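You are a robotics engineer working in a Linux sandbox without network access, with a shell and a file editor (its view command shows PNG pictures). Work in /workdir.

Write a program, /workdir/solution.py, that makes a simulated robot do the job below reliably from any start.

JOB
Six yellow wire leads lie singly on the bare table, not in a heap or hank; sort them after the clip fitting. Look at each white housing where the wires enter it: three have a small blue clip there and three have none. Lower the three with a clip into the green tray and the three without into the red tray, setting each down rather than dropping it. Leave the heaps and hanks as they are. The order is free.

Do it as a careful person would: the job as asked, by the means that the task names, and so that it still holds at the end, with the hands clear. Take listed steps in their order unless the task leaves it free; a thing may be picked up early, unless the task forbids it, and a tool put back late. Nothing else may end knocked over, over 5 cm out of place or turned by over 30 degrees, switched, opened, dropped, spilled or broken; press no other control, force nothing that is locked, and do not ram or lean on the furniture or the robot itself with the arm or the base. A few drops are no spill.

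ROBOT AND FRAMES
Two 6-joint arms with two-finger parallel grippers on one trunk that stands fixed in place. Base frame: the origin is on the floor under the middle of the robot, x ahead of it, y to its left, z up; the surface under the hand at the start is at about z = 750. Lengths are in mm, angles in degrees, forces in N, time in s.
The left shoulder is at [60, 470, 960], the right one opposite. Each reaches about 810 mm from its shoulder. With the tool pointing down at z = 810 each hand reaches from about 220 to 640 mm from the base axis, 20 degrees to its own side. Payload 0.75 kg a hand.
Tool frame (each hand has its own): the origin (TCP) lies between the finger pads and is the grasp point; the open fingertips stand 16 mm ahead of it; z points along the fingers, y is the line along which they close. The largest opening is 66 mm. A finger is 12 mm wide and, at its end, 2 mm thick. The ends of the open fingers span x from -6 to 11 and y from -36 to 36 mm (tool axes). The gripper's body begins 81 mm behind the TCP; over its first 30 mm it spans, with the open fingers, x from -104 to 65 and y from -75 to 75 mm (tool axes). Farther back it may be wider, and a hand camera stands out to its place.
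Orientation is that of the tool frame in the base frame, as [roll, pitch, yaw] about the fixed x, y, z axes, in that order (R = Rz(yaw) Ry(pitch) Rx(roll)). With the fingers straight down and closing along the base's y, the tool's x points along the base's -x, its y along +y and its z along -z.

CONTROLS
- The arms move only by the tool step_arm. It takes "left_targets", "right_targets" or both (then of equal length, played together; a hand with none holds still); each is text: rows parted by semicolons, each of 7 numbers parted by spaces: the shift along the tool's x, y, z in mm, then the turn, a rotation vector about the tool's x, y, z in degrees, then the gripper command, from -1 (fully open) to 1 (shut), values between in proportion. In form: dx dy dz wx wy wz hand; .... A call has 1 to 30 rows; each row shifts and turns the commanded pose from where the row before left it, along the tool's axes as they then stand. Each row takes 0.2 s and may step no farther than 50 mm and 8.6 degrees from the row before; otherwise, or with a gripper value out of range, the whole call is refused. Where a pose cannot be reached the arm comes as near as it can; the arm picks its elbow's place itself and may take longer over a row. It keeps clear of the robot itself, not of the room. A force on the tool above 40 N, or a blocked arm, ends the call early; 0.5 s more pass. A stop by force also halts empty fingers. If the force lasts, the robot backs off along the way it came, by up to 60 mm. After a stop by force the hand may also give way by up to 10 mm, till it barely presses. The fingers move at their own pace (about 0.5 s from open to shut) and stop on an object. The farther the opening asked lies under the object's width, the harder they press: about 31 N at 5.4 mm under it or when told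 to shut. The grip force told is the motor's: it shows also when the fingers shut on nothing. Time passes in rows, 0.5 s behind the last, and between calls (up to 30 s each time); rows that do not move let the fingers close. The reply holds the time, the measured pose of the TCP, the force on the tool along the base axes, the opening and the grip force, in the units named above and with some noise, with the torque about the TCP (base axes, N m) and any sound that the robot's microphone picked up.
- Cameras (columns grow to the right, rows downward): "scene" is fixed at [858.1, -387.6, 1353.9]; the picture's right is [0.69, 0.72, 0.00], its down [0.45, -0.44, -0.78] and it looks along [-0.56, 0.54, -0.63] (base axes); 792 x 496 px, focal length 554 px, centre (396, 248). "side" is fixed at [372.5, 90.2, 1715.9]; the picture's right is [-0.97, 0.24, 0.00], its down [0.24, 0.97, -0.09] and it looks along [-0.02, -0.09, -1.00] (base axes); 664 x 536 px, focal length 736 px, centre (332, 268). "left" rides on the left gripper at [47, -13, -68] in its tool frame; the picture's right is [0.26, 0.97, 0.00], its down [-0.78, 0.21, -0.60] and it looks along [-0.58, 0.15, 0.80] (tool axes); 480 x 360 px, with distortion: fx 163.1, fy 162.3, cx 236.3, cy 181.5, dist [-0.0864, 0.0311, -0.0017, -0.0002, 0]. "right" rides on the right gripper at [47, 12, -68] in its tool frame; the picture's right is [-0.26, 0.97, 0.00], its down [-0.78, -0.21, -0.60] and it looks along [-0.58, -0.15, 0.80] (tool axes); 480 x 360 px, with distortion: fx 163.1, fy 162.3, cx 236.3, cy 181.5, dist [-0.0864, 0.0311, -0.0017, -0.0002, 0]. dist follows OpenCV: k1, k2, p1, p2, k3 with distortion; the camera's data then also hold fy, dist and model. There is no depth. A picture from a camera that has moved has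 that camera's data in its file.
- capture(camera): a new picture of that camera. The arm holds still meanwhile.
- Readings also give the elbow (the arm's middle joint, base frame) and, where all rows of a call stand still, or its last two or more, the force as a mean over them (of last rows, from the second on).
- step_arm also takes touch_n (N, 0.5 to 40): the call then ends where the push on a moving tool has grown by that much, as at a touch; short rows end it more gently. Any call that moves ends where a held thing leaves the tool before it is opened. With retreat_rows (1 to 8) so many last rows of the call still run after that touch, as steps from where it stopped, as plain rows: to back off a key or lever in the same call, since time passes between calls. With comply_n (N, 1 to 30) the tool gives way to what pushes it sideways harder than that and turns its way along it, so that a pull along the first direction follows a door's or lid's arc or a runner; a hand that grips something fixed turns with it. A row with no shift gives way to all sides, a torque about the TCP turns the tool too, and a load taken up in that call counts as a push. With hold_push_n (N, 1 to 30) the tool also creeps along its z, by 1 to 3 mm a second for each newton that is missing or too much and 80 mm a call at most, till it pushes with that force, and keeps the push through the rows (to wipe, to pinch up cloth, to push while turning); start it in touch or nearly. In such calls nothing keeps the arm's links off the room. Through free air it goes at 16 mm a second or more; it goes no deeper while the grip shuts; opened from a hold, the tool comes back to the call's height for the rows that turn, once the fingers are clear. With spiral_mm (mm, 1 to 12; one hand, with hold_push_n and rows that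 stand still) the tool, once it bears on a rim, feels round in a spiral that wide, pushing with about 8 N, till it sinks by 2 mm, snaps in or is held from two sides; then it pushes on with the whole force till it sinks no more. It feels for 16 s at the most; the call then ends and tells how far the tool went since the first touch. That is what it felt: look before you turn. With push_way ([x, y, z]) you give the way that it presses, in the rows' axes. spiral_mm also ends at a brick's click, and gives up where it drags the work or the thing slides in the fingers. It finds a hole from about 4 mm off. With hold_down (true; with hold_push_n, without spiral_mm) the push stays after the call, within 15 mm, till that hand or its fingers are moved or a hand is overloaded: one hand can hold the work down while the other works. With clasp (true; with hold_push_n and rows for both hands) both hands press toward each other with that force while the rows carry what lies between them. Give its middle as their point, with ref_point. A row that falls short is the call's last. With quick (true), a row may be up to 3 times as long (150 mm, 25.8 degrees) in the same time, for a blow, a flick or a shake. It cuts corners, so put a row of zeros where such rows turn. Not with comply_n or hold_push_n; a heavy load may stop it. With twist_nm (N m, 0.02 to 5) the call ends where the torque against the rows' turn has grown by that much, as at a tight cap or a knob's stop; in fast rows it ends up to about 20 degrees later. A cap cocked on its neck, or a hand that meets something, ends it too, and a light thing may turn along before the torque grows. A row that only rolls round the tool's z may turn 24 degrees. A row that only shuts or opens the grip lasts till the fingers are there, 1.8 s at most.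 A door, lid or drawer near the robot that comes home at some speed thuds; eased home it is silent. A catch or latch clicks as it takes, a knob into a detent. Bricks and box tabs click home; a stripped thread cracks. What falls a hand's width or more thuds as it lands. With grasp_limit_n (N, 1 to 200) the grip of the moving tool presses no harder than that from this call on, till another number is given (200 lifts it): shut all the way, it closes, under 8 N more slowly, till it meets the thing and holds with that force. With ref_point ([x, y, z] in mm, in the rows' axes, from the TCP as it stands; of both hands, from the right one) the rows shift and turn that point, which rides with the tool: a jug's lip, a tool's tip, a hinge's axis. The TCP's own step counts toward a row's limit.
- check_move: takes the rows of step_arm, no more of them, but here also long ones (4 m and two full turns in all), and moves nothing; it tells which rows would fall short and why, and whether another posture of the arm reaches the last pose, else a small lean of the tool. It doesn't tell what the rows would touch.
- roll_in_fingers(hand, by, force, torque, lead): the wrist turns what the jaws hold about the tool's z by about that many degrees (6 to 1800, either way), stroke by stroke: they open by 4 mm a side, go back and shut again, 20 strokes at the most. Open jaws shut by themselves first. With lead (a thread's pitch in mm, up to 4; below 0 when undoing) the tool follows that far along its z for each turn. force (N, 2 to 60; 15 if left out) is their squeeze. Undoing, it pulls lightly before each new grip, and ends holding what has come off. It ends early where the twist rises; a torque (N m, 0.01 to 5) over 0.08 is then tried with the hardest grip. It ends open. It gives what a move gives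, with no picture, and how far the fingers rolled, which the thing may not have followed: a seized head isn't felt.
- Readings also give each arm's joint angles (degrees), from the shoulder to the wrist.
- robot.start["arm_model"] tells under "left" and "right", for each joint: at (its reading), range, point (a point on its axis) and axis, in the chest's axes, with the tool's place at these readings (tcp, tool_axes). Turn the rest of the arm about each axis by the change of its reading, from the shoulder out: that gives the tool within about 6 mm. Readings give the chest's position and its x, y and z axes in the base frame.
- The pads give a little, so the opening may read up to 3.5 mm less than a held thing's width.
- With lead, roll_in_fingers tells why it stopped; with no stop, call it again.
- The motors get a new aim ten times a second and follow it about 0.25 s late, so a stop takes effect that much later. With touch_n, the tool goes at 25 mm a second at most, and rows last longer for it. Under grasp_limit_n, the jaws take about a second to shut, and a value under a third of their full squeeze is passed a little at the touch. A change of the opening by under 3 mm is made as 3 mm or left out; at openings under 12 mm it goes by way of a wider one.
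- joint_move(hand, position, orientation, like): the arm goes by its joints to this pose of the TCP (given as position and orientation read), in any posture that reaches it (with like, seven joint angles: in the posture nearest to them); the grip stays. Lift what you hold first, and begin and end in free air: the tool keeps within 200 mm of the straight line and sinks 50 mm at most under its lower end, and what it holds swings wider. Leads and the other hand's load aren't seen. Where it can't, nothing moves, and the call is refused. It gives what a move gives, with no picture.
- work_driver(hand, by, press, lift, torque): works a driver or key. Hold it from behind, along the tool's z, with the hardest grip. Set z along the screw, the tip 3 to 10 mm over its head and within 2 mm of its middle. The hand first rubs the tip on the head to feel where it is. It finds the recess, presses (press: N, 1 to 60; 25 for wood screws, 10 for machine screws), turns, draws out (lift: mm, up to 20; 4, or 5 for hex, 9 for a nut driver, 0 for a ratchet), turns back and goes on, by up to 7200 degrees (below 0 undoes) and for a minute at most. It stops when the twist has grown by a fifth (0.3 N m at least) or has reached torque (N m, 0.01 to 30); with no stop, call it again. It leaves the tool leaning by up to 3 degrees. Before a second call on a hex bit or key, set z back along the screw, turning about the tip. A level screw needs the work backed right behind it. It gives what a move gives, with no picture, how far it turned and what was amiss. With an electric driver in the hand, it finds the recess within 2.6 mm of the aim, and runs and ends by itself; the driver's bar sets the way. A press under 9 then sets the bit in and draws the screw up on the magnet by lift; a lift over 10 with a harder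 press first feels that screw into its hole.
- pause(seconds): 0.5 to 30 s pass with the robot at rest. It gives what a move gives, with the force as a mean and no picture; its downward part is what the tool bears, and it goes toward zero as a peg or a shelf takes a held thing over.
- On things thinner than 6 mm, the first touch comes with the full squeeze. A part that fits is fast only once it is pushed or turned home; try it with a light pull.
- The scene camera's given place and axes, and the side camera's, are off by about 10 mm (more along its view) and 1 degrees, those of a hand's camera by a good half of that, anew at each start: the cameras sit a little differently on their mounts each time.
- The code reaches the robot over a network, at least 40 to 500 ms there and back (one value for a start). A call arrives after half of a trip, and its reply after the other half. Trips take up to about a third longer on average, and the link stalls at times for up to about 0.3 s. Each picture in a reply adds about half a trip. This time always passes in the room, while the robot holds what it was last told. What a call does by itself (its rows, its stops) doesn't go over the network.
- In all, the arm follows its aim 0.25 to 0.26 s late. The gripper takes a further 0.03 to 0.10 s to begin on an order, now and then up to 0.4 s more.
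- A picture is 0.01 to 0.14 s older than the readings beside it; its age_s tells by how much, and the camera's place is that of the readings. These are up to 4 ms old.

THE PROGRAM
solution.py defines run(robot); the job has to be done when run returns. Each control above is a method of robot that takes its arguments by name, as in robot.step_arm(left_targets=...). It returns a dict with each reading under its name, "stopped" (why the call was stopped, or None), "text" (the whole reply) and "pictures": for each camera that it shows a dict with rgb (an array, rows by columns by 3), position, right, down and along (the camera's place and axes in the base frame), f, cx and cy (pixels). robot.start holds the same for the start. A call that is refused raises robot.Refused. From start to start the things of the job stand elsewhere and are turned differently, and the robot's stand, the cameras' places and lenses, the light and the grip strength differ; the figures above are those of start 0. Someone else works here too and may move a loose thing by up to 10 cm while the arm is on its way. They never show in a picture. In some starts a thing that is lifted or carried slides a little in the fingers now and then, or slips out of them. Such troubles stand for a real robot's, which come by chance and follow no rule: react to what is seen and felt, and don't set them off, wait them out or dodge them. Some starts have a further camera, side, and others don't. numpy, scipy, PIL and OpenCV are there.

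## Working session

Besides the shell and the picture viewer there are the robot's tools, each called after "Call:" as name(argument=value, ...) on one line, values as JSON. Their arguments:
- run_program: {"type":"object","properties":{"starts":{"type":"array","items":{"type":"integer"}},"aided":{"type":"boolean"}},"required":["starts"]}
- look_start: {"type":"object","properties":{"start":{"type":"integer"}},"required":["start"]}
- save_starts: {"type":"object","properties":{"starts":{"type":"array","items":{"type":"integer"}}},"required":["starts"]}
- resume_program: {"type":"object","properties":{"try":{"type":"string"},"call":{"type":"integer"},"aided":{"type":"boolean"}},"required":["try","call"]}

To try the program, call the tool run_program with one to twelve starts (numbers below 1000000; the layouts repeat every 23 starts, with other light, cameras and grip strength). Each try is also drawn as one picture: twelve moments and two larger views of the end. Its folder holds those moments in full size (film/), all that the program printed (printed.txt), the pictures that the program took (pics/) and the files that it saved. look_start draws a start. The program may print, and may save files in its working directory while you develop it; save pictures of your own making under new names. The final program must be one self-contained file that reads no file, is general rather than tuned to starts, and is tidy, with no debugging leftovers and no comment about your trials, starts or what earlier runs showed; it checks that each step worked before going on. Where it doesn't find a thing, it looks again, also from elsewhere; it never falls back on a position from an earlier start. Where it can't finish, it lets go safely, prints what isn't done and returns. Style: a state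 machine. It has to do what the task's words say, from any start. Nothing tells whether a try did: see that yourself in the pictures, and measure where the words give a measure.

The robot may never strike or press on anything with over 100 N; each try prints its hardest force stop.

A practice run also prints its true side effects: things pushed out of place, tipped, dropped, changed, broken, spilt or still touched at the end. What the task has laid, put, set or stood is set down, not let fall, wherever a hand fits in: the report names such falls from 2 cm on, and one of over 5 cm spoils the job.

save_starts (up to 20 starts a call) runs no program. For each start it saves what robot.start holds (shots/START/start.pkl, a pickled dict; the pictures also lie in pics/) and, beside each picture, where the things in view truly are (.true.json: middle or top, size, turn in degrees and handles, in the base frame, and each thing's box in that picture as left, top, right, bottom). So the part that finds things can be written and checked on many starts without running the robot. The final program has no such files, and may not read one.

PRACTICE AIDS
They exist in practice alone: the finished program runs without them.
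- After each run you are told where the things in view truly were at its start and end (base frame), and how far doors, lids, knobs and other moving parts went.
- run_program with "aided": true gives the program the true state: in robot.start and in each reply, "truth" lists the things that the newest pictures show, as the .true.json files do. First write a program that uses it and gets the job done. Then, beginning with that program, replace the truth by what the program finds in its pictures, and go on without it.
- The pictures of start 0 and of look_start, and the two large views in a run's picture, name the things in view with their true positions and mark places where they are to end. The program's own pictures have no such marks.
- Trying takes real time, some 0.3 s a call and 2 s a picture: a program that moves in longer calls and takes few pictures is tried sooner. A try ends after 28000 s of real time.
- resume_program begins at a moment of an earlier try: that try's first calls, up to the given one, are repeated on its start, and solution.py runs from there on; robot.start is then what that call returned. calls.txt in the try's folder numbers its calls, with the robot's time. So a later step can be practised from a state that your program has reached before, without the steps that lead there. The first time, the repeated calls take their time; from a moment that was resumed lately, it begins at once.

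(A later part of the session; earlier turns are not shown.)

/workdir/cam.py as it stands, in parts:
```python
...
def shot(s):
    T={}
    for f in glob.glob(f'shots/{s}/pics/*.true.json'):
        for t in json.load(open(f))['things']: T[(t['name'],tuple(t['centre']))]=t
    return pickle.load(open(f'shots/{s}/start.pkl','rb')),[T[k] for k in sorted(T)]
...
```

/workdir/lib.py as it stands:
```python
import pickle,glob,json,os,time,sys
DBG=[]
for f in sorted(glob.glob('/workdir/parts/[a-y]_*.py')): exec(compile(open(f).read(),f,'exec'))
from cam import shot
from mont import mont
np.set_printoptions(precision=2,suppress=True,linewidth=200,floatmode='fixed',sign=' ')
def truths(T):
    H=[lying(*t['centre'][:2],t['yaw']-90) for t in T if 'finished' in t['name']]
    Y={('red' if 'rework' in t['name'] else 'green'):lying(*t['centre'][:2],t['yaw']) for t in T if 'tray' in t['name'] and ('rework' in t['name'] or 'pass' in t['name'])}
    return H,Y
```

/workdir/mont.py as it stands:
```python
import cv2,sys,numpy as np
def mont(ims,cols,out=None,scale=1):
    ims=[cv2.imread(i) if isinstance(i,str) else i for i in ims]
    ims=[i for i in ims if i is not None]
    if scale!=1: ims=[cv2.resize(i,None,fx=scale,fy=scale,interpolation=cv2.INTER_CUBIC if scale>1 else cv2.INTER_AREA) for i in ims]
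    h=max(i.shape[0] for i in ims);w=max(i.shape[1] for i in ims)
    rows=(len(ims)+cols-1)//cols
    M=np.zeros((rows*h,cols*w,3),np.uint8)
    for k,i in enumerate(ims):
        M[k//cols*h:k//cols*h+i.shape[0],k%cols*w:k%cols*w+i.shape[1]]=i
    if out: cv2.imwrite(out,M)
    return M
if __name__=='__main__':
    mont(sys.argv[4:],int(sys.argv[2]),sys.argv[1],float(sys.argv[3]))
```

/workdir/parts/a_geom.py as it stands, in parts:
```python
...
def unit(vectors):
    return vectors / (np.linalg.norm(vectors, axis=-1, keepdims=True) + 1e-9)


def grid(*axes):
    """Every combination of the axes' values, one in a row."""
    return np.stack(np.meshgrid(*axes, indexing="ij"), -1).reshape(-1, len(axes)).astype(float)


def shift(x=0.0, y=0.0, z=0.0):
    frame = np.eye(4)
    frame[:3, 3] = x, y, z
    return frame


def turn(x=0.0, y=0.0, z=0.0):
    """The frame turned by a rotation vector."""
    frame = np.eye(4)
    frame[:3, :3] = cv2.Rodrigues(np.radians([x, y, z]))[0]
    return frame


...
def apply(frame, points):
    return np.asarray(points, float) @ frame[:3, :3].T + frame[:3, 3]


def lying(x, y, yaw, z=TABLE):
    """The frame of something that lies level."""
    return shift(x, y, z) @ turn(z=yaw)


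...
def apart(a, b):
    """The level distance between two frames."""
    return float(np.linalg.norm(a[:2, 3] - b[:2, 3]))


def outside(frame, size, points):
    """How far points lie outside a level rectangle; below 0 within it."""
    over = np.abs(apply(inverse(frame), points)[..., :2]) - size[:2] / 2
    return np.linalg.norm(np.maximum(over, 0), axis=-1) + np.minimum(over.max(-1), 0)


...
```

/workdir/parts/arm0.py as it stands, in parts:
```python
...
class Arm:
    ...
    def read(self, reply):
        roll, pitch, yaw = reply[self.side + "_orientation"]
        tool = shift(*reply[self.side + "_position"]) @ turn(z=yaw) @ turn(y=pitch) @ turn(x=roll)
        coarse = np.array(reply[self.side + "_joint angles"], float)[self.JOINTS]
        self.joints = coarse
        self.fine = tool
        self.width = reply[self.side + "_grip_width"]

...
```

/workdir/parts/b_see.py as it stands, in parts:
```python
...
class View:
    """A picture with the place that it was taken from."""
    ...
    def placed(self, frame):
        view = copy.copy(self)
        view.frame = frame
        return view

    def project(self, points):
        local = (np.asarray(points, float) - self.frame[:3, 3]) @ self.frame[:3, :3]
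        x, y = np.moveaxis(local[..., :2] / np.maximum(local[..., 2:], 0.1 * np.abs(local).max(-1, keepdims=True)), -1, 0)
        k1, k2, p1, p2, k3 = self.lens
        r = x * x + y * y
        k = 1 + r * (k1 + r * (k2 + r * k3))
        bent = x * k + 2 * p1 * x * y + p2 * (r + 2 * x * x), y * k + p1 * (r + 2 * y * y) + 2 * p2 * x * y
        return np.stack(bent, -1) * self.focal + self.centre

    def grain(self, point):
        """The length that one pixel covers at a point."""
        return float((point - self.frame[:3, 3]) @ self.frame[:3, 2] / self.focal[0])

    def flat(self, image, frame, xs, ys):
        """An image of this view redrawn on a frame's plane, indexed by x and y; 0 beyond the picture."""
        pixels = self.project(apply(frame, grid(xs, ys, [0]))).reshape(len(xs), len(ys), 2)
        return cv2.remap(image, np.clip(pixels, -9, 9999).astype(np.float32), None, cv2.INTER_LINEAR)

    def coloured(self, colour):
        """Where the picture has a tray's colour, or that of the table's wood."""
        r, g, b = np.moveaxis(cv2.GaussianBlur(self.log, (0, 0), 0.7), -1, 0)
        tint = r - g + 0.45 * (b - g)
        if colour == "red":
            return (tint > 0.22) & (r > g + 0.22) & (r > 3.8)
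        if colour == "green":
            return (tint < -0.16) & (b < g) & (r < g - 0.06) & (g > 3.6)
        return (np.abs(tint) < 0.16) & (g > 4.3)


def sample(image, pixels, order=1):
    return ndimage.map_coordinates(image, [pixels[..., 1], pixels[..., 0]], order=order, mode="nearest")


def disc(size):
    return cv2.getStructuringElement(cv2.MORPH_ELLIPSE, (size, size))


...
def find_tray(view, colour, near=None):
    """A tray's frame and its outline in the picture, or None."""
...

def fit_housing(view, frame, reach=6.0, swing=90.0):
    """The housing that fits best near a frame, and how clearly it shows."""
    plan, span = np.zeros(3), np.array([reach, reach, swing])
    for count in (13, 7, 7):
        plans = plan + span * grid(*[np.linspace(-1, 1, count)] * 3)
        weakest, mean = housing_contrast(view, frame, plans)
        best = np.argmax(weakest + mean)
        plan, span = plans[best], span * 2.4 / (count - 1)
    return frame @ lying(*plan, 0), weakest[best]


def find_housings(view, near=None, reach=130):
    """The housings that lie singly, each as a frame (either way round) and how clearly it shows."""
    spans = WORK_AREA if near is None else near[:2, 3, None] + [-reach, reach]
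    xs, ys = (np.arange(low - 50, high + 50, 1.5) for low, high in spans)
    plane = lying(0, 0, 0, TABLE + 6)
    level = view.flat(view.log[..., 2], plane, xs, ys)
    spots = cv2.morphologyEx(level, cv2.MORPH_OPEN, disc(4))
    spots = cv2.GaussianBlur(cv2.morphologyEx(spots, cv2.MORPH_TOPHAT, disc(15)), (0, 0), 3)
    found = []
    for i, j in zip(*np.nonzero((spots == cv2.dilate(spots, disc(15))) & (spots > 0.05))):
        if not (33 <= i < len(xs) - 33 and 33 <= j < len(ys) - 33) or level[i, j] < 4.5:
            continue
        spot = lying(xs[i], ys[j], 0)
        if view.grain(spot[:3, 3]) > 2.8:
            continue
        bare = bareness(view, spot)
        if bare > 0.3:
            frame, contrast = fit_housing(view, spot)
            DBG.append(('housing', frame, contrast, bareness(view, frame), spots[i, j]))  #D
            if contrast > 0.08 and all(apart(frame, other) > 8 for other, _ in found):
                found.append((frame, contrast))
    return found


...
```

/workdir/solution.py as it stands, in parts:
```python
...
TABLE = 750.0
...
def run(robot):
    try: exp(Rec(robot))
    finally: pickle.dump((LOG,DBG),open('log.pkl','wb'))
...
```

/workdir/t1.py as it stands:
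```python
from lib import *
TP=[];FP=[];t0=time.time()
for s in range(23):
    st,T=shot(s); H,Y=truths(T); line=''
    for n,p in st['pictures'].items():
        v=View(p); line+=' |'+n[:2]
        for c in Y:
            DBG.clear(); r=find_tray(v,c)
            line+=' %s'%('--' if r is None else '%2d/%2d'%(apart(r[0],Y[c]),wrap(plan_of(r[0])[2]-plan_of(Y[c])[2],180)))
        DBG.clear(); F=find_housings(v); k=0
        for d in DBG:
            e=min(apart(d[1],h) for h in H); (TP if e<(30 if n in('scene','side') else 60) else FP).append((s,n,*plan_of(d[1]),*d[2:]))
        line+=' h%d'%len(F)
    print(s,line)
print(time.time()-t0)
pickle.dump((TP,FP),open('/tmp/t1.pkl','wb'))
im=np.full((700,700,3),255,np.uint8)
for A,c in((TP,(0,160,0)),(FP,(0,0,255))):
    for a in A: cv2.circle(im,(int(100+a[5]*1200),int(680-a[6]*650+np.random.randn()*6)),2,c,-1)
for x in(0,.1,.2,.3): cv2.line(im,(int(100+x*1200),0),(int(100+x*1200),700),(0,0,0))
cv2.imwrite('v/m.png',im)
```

View /workdir/v/m.png

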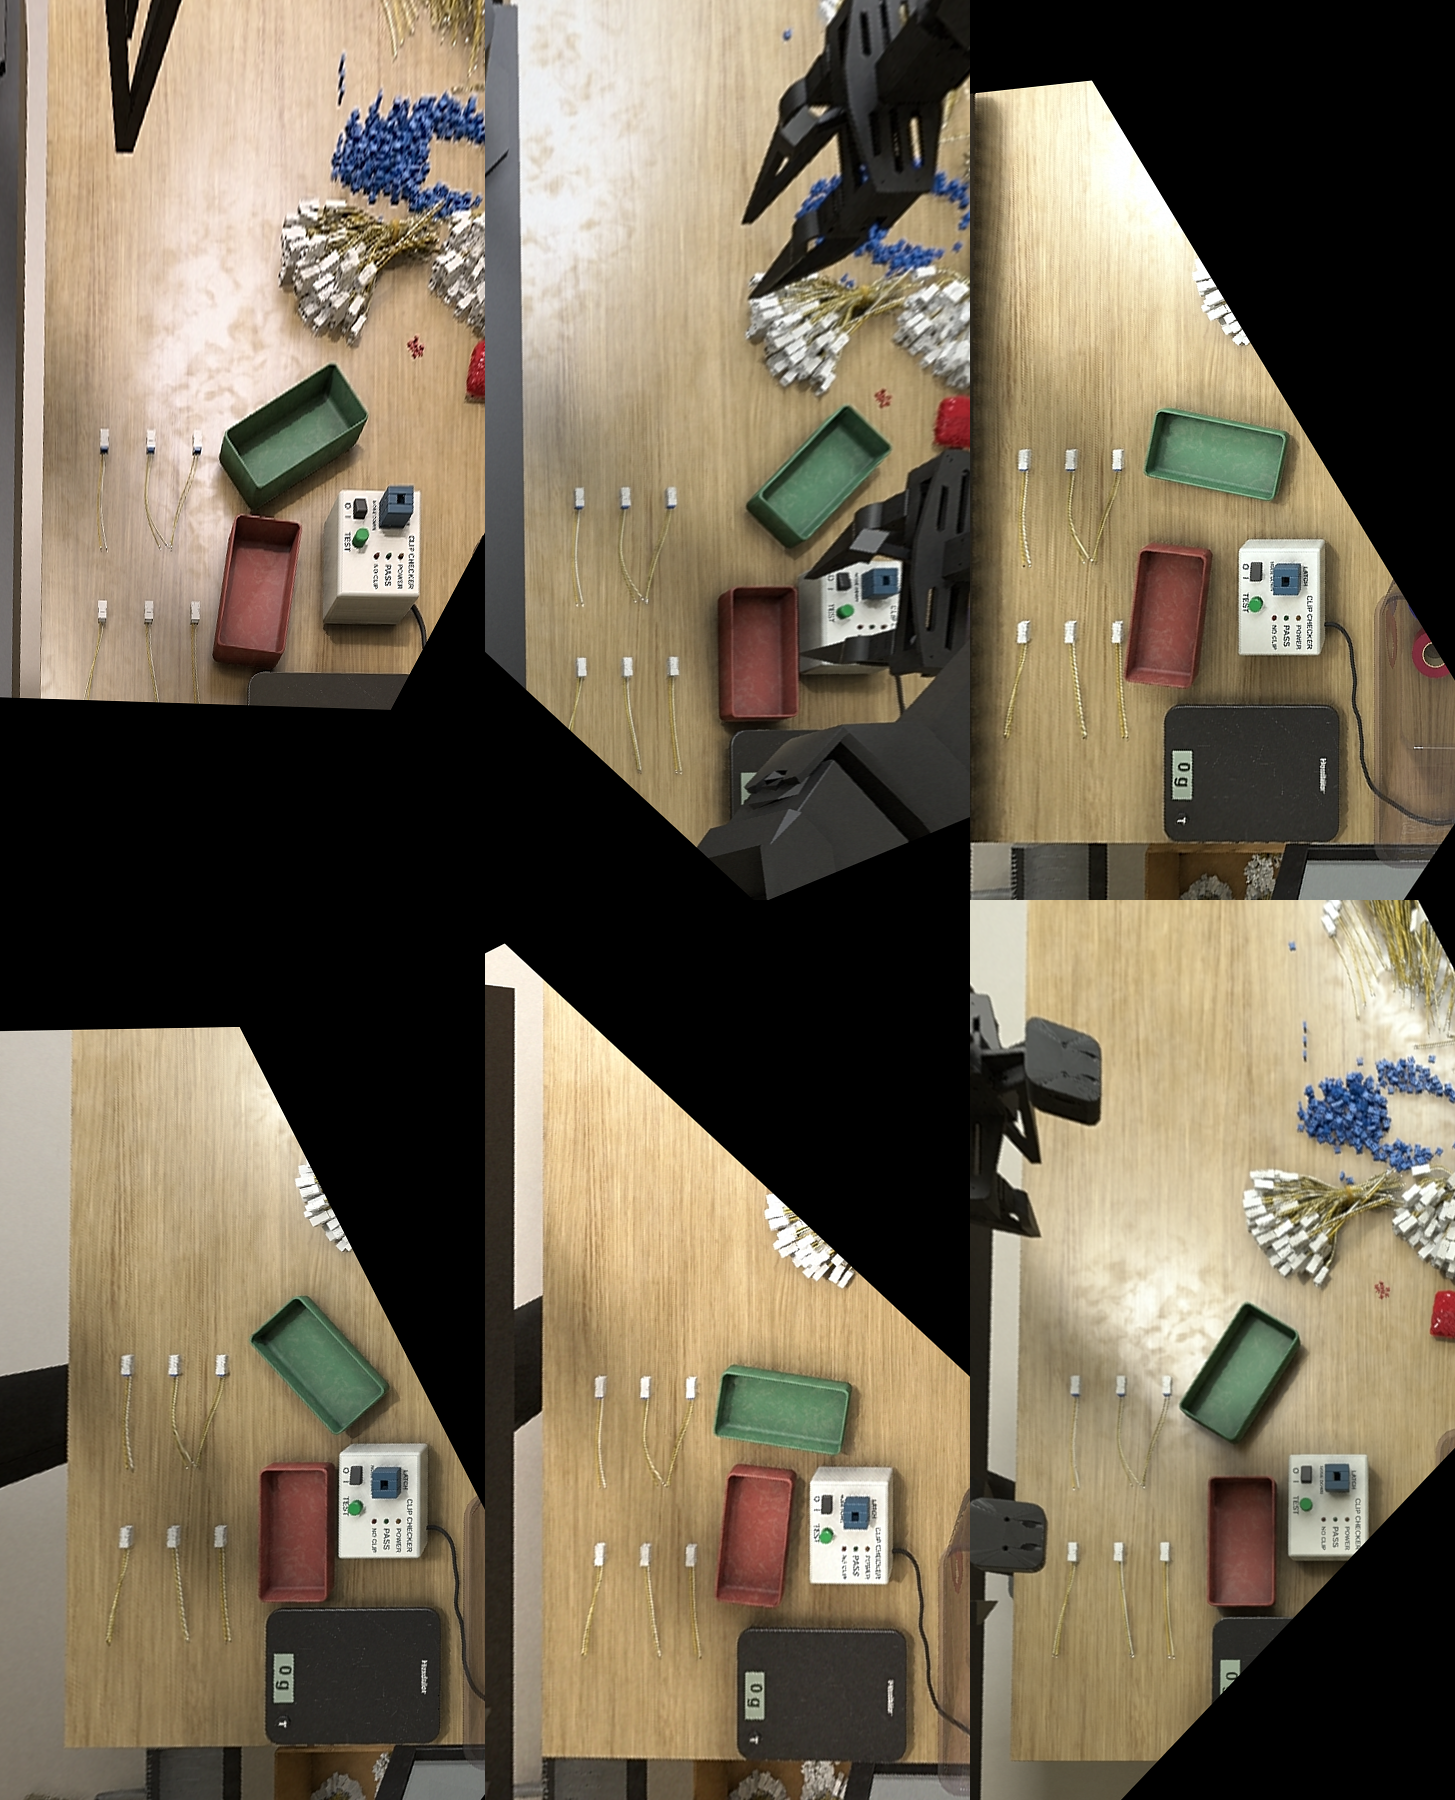

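```bash
cd /workdir && kill -- -$(cat /tmp/bash_jobs.1000/2b8583054769/pid); cat /tmp/bash_jobs.1000/2b8583054769/stdout; cat > prof.py <<'E'
from lib import *
import cProfile,pstats
st,T=shot(0)
def f():
    for n,p in st['pictures'].items():
        v=View(p); DBG.clear(); find_tray(v,'red'); print(n,len(find_housings(v)),len(DBG))
cProfile.run('f()','/tmp/p'); pstats.Stats('/tmp/p').sort_stats('tottime').print_stats(8)
E
timeout 200 python3 prof.py | cut -c1-150
```

```text
scene 16 92
right 9 34
left 6 44
side 14 132
Thu Dec 24 02:05:38 2026    /tmp/p

         741962 function calls (741864 primitive calls) in 29.071 seconds

   Ordered by: internal time
   List reduced from 334 to 8 due to restriction <8>

   ncalls  tottime  percall  cumtime  percall filename:lineno(function)
     2698    9.091    0.003   14.537    0.005 /workdir/parts/b_see.py:22(project)
     2479    5.313    0.002    5.313    0.002 {built-in method scipy.ndimage._nd_image.geometric_transform}
    10536    5.281    0.001    5.281    0.001 {method 'reduce' of 'numpy.ufunc' objects}
     2818    3.263    0.001    3.268    0.001 /workdir/parts/a_geom.py:59(apply)
      897    1.269    0.001   26.258    0.029 /workdir/parts/b_see.py:113(housing_contrast)
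      120    0.448    0.004    0.448    0.004 {filter2D}
    13758    0.285    0.000    0.285    0.000 {built-in method numpy.asarray}
```

```bash
cd /workdir && python3 - <<'E'
s=open('parts/b_see.py').read()
s=s.replace('''        local = (np.asarray(points, float) - self.frame[:3, 3]) @ self.frame[:3, :3]
        x, y = np.moveaxis(local[..., :2] / np.maximum(local[..., 2:], 0.1 * np.abs(local).max(-1, keepdims=True)), -1, 0)
''','''        x, y, z = self.frame[:3, :3].T @ (points.reshape(-1, 3) - self.frame[:3, 3]).T
        x, y = np.clip((x, y) / np.maximum(z, 1), -4, 4)
''').replace('''        return np.stack(bent, -1) * self.focal + self.centre
''','''        return (np.stack(bent, -1) * self.focal + self.centre).reshape(*points.shape[:-1], 2)
''')
s=s.replace('''    for count in (13, 7, 7):
        plans = plan + span * grid(*[np.linspace(-1, 1, count)] * 3)
''','''    for counts in np.array([(5, 5, 11)] + [(5, 5, 5)] * 2):
        plans = plan + span * grid(*(np.linspace(-1, 1, count) for count in counts))
''').replace("span * 2.4 / (count - 1)","span * 2 / counts").replace("reach=6.0, swing=90.0","reach=4.0, swing=82.0")
s=s.replace("(spots > 0.05)","(spots > 0.08)").replace("if bare > 0.3:","if bare > 0.4:")
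open('parts/b_see.py','w').write(s)
s=open('parts/a_geom.py').read()
s=s.replace('''    return np.asarray(points, float) @ frame[:3, :3].T + frame[:3, 3]''','''    return np.tensordot(points, frame[:3, :3], (-1, 1)) + frame[:3, 3]''')
open('parts/a_geom.py','w').write(s)
E
export OMP_NUM_THREADS=1 OPENBLAS_NUM_THREADS=1; timeout 200 python3 prof.py | cut -c1-150; timeout 400 python3 t1.py
```

```text
scene 9 20
right 8 15
left 6 12
side 11 54
Thu Dec 24 02:05:54 2026    /tmp/p

         315311 function calls (315213 primitive calls) in 4.515 seconds

   Ordered by: internal time
   List reduced from 342 to 8 due to restriction <8>

   ncalls  tottime  percall  cumtime  percall filename:lineno(function)
     1113    0.820    0.001    0.938    0.001 /workdir/parts/b_see.py:22(project)
      120    0.694    0.006    0.694    0.006 {filter2D}
      894    0.400    0.000    0.400    0.000 {built-in method scipy.ndimage._nd_image.geometric_transform}
     3910    0.165    0.000    0.165    0.000 {method 'reduce' of 'numpy.ufunc' objects}
     1233    0.161    0.000    0.347    0.000 /workdir/parts/a_geom.py:59(apply)
      294    0.151    0.001    1.514    0.005 /workdir/parts/b_see.py:113(housing_contrast)


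0  |sc 18/ 0 12/ 0 h9 |ri -- -- h8 |le 33/ 0 -- h6 |si  9/ 0 12/-1 h11
1  |sc 12/-1 10/ 0 h6 |ri -- 13/ 0 h6 |le 27/-1 36/-2 h7 |si  4/ 0  2/ 0 h8
2  |sc 11/ 0 11/ 2 h13 |ri -- 25/ 5 h8 |le  6/-4 -- h10 |si  3/ 0  3/ 0 h7
3  |sc  8/ 0 10/ 0 h8 |ri 39/ 0 -- h13 |le 20/ 0 -- h6 |si  3/ 0 -- h7
4  |sc  7/ 0 15/ 0 h9 |ri -- -- h9 |le 18/ 2 -- h9 |si -- 14/ 0 h9
5  |sc 28/-1 25/ 0 h8 |ri -- 23/ 0 h10 |le 14/-4 -- h7 |si -- 12/ 0 h15
6  |sc 16/ 1 16/ 0 h9 |ri -- -- h7 |le 12/ 2 -- h9 |si  4/ 0  2/ 0 h6
7  |sc 17/ 0 18/ 0 h7 |ri -- 13/-1 h6 |le 22/ 1 -- h7 |si 16/-1 15/ 0 h8
8  |sc  8/ 0 -- h6 |ri --  2/ 3 h7 |le 25/ 1 -- h11 |si  5/ 0  3/ 0 h11
9  |sc 19/-1 19/ 0 h9 |ri -- 27/ 0 h6 |le 40/ 1 40/ 5 h6 |si --  8/ 0 h15
10  |sc  1/ 1  6/ 0 h9 |ri -- 25/ 0 h6 |le  4/ 0 -- h7 |si  3/ 1  6/ 0 h8
11  |sc 15/ 0 13/ 0 h14 |ri -- -- h9 |le 21/ 0 -- h6 |si 17/ 0 19/ 0 h9
12  |sc 11/ 0 10/ 1 h8 |ri  4/ 0  8/ 0 h12 |le 26/ 0 -- h6 |si  7/ 0  7/ 0 h11
13  |sc 19/-1 19/ 0 h9 |ri -- -- h11 |le 44/ 1 -- h6 |si 10/ 0 11/ 0 h12
14  |sc  8/ 0  9/ 0 h10 |ri -- -- h9 |le 24/ 2 -- h8 |si 22/ 0 21/ 0 h9
15  |sc 13/-1 14/ 0 h9 |ri -- -- h9 |le 17/-1 20/ 0 h6 |si  8/-1  7/ 0 h14
16  |sc -- -- h7 |ri 17/-1 15/ 0 h7 |le  8/-2 -- h8 |si -- 22/ 0 h25
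17  |sc 24/ 0 23/ 0 h11 |ri -- 20/-2 h8 |le  7/-1 -- h7 |si --  6/ 0 h10
18  |sc 12/ 0 -- h9 |ri --  9/ 0 h6 |le 13/-5 35/-5 h6 |si 18/ 0 16/ 0 h8
19  |sc 22/ 0 21/ 0 h6 |ri -- -- h5 |le 21/ 2 -- h6 |si  7/ 0 11/ 0 h11
20  |sc  9/ 0  7/ 0 h9 |ri -- 17/ 0 h6 |le 18/-1 -- h7 |si  9/ 0  9/ 0 h8
21  |sc -- 15/ 0 h12 |ri --  6/-1 h6 |le 11/ 2 -- h9 |si 11/ 0  9/ 0 h8
22  |sc 44/ 0 41/ 0 h11 |ri -- -- h7 |le  2/ 1  5/ 0 h8 |si -- 10/ 0 h18
118.28211331367493
```

```bash
cd /workdir && sed -i '1i import os; os.environ["OMP_NUM_THREADS"]=os.environ["OPENBLAS_NUM_THREADS"]="1"' lib.py && cat > t2.py <<'E'
from lib import *
TP,FP=pickle.load(open('/tmp/t1.pkl','rb'))
S={s:shot(s)[0] for s in range(23)}
def crop(a):
    v=View(S[a[0]]['pictures'][a[1]]); r=np.arange(-50,50,1.)
    im=v.flat(v.rgb,lying(*a[2:5],757),r,r).astype(np.uint8)[...,::-1].copy()
    cv2.putText(im,'%s %.2f %.1f'%(a[1][:2],a[5],a[6]),(0,10),0,.35,(255,0,255)); return im
FP=sorted([a for a in FP if a[5]>.08],key=lambda a:-a[5]*a[6]**2)
TP=sorted([a for a in TP if a[5]>.08],key=lambda a:a[5]*a[6]**2)
print(len(FP),len(TP))
mont([crop(a) for a in FP[:48]]+[crop(a) for a in TP[:96:2]],12,'v/m.png')
E
python3 t2.py
```

```text
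295 510
```

View /workdir/v/m.png

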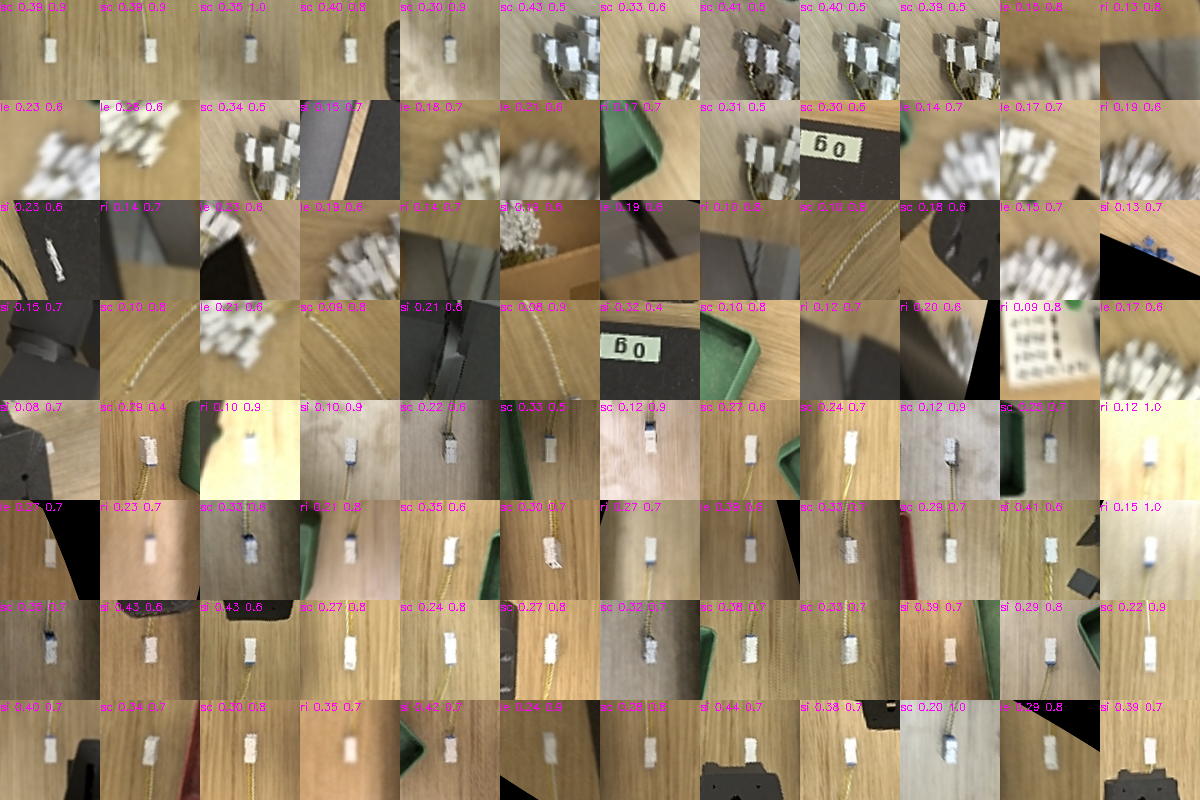

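```bash
cd /workdir && python3 - <<'E'
s=open('parts/b_see.py').read()
s=s[:s.index('def find_housings')]+'''def lies_singly(view, frame, ground, margin=0.0):
    """Whether a white thing here has bare ground round it, and nothing as white close by."""
    points = grid(np.arange(-36, 37, 2), np.arange(-30, 31, 2), [HOUSING[2] - 2])
    beyond = outside(np.eye(4), HOUSING, points)
    pixels = view.project(apply(frame, points))
    level = sample(view.log[..., 2], pixels)
    ring = (beyond > 6 + margin) & (beyond < 25)
    bare = ring & sample(ground, pixels, 0)
    if bare.sum() < 0.5 * ring.sum():
        return False
    white, around = np.median(level[beyond < -2 - margin / 4]), np.median(level[bare])
    crowd = np.mean(level[ring] > white - 0.35 * (white - around))
    DBG.append(('single', frame, white - around, crowd, margin))  #D
    return white > around + 0.1 and crowd < 0.06 + 0.01 * margin


def find_housings(view, near=None, reach=130, floor=TABLE, grounds=("wood",)):
    """The frames, either way round, of the housings that lie singly."""
    spans = WORK_AREA if near is None else near[:2, 3, None] + [-reach, reach]
    xs, ys = (np.arange(low - 30, high + 30, 1.5) for low, high in spans)
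    level = view.flat(view.log[..., 2], lying(0, 0, 0, floor + 6), xs, ys)
    spots = cv2.morphologyEx(level, cv2.MORPH_OPEN, disc(5))
    spots = cv2.GaussianBlur(cv2.morphologyEx(spots, cv2.MORPH_TOPHAT, disc(15)), (0, 0), 3)
    peaks = (spots == cv2.dilate(spots, disc(15))) & (spots > 0.07) & (level > 4.4)
    ground = np.any([view.coloured(colour) for colour in grounds], axis=0)
    found = []
    for i, j in np.argwhere(peaks[20:-20, 20:-20]) + 20:
        spot = lying(xs[i], ys[j], 0, floor)
        if view.grain(spot[:3, 3]) < 2.8 and lies_singly(view, spot, ground, margin=10):
            frame, contrast = fit_housing(view, spot)
            if contrast > 0.08 and lies_singly(view, frame, ground) and all(apart(frame, f) > 8 for f in found):
                found.append(frame)
                DBG.append(('housing', frame, contrast, *DBG[-1][2:4]))  #D
    return found


def trace_wires(view, frame, length=WIRE):
    """Follows the wires from a housing's +x end: how clearly they show, and how far aside they end."""
    xs, ys = np.arange(18, length - 2, 1.0), np.arange(-70, 71, 1.0)
    flat = view.flat(view.log, frame @ shift(z=2.5), xs, ys)
    shade = np.stack([flat[..., 1], 2 * (flat[..., 1] - flat[..., 2])])
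    shade = ndimage.uniform_filter1d(shade, 3, axis=1)[:, ::3]
    ridge = np.linalg.norm(shade - ndimage.median_filter(shade, (1, 1, 17)), axis=0)
    ridge = ndimage.gaussian_filter1d(np.minimum(ridge, 0.3), 1.5, axis=1)
    part = (xs[::3] - HOUSING[0] / 2) / (WIRE - HOUSING[0] / 2)
    shapes = grid(np.arange(-50, 51, 2), np.arange(-20, 21, 2), np.arange(-4, 5, 2))
    shapes = shapes[np.abs(shapes @ [1, 4, 10]) < 40]
    curves = shapes @ [part, 4 * part * (1 - part), 10 * part * (1 - part) * (1 - 2 * part)]
    scores = np.sqrt(ridge)[np.arange(len(part)), np.rint(curves - ys[0]).astype(int)].mean(1) ** 2
    return scores.max(), shapes[scores.argmax(), 0]


def facing_wires(view, frame):
    """A housing's frame turned so that its x points along the wires."""
    return max((frame, frame @ turn(z=180)), key=lambda way: trace_wires(view, way, 55)[0])


def blue_area(view, frame):
    """The area, in square mm, that shows blue where the wires enter a housing."""
    flat = view.flat(view.log, frame @ shift(z=HOUSING[2]), np.arange(-4, 20, 0.5), np.arange(-6, 6.1, 0.5))
    blue = flat[..., 2] - flat[..., 0]
    return np.sum(blue[24:] > np.median(blue[:20, 6:-6]) + 0.25) / 4


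def finger_edges(width):
    """Lines of points along the fingers' edges in the tool frame, each with the side on which it is free."""
    back = np.linspace(3, 30, 10)[:, None]
    for side in (1, -1):
        near, far = np.array([[8.4, side * width / 2, 16], [-1.3, side * width / 2, 16]])
        yield near + [0, side * 2.3, 0] + back * [0.21, side * 0.41, -1], side
        yield np.linspace(near, far, 7)[2:-2], -side
        yield far + back * [-0.36, side * 0.10, -1], -side


def find_mount(view, mount, width):
    """A hand camera's true place in the tool frame, from where it sees the dark fingers."""
    def outline(change):
        eye = view.placed(mount @ shift(*change[:3]) @ turn(*change[3:]))
        lines = [(eye.project(points), side) for points, side in finger_edges(width)]
        normals = [side * unit(np.gradient(line, axis=0))[:, ::-1] * [1, -1] for line, side in lines]
        return np.vstack([line for line, _ in lines]), np.vstack(normals)

    level = cv2.GaussianBlur(view.log.max(2), (0, 0), 0.8)
    slides = grid(*[np.arange(-32, 33)] * 2)[:, None]
    best = (-1, None)
    for depth in range(-27, 28, 3):
        pixels, normals = outline([0, 0, depth, 0, 0, 0])
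        steps = sample(level, pixels + slides + 2 * normals) - sample(level, pixels + slides - 2 * normals)
        scores = np.clip(steps, -0.3, 0.9).mean(1)
        best = max(best, (scores.max(), pixels + slides[scores.argmax()]), key=lambda entry: entry[0])
    change = np.r_[least_squares(lambda c: (outline([*c, 0, 0, 0])[0] - best[1]).ravel(), np.zeros(3)).x, 0, 0, 0]
    for _ in range(2):
        pixels, normals = outline(change)
        across = pixels[:, None] + np.arange(-5, 5.1, 0.1)[:, None] * normals[:, None]
        level = sample(view.rgb.mean(2), across, 3)
        edges = across[np.arange(len(pixels)), np.gradient(level, axis=1).argmax(1)]
        clear = level[:, -1] > 2 * level[:, 0]
        change = least_squares(lambda c: np.r_[((edges - outline(c)[0]) * normals).sum(1) * clear / 0.3,
                                               c / [4, 4, 8, 0.5, 0.5, 0.5]], change, loss="soft_l1").x
    return change, clear.mean()

'''
s=s.replace("return (np.abs(tint) < 0.16) & (g > 4.3)","return (np.abs(tint) < 0.16) & (g > 4.3) & ((r > b + 0.1) | (g > 5))")
open('parts/b_see.py','w').write(s)
s=open('t1.py').read()
s=s.replace("for d in DBG:","for d in [d for d in DBG if d[0]=='housing']:").replace("(30 if n","(48 if n").replace("    print(s,line)\n","    print(s,' '.join(w for w in line.split() if w[0]=='h'),end=' | ')\n")
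open('t1.py','w').write(s[:s.index('im=np.full')])
s=open('t2.py').read()
s=s.replace("'%s %.2f %.1f'%(a[1][:2],a[5],a[6])","'%.2f %.2f %.2f'%a[5:8]").replace("*a[6]**2","").replace("FP[:48]]","(FP*9)[:36]]").replace("TP[:96:2]","TP[:24]")
open('t2.py','w').write(s)
E
python3 t1.py; python3 t2.py
```

```text
0 h6 h7 h6 h6 | 1 h4 h7 h6 h6 | 2 h8 h5 h5 h6 | 3 h6 h7 h6 h6 | 4 h6 h8 h5 h5 | 5 h6 h9 h6 h6 | 6 h6 h6 h5 h6 | 7 h6 h7 h5 h6 | 8 h6 h7 h5 h7 | 9 h5 h7 h1 h6 | 10 h6 h6 h6 h6 | 11 h6 h7 h6 h4 | 12 h6 h7 h6 h6 | 13 h6 h9 h6 h6 | 14 h6 h7 h5 h6 | 15 h6 h7 h3 h6 | 16 h6 h5 h5 h8 | 17 h6 h6 h5 h6 | 18 h6 h7 h4 h6 | 19 h6 h6 h6 h6 | 20 h6 h6 h6 h5 | 21 h6 h7 h7 h5 | 22 h4 h7 h5 h6 | 77.06661796569824
37 511
```

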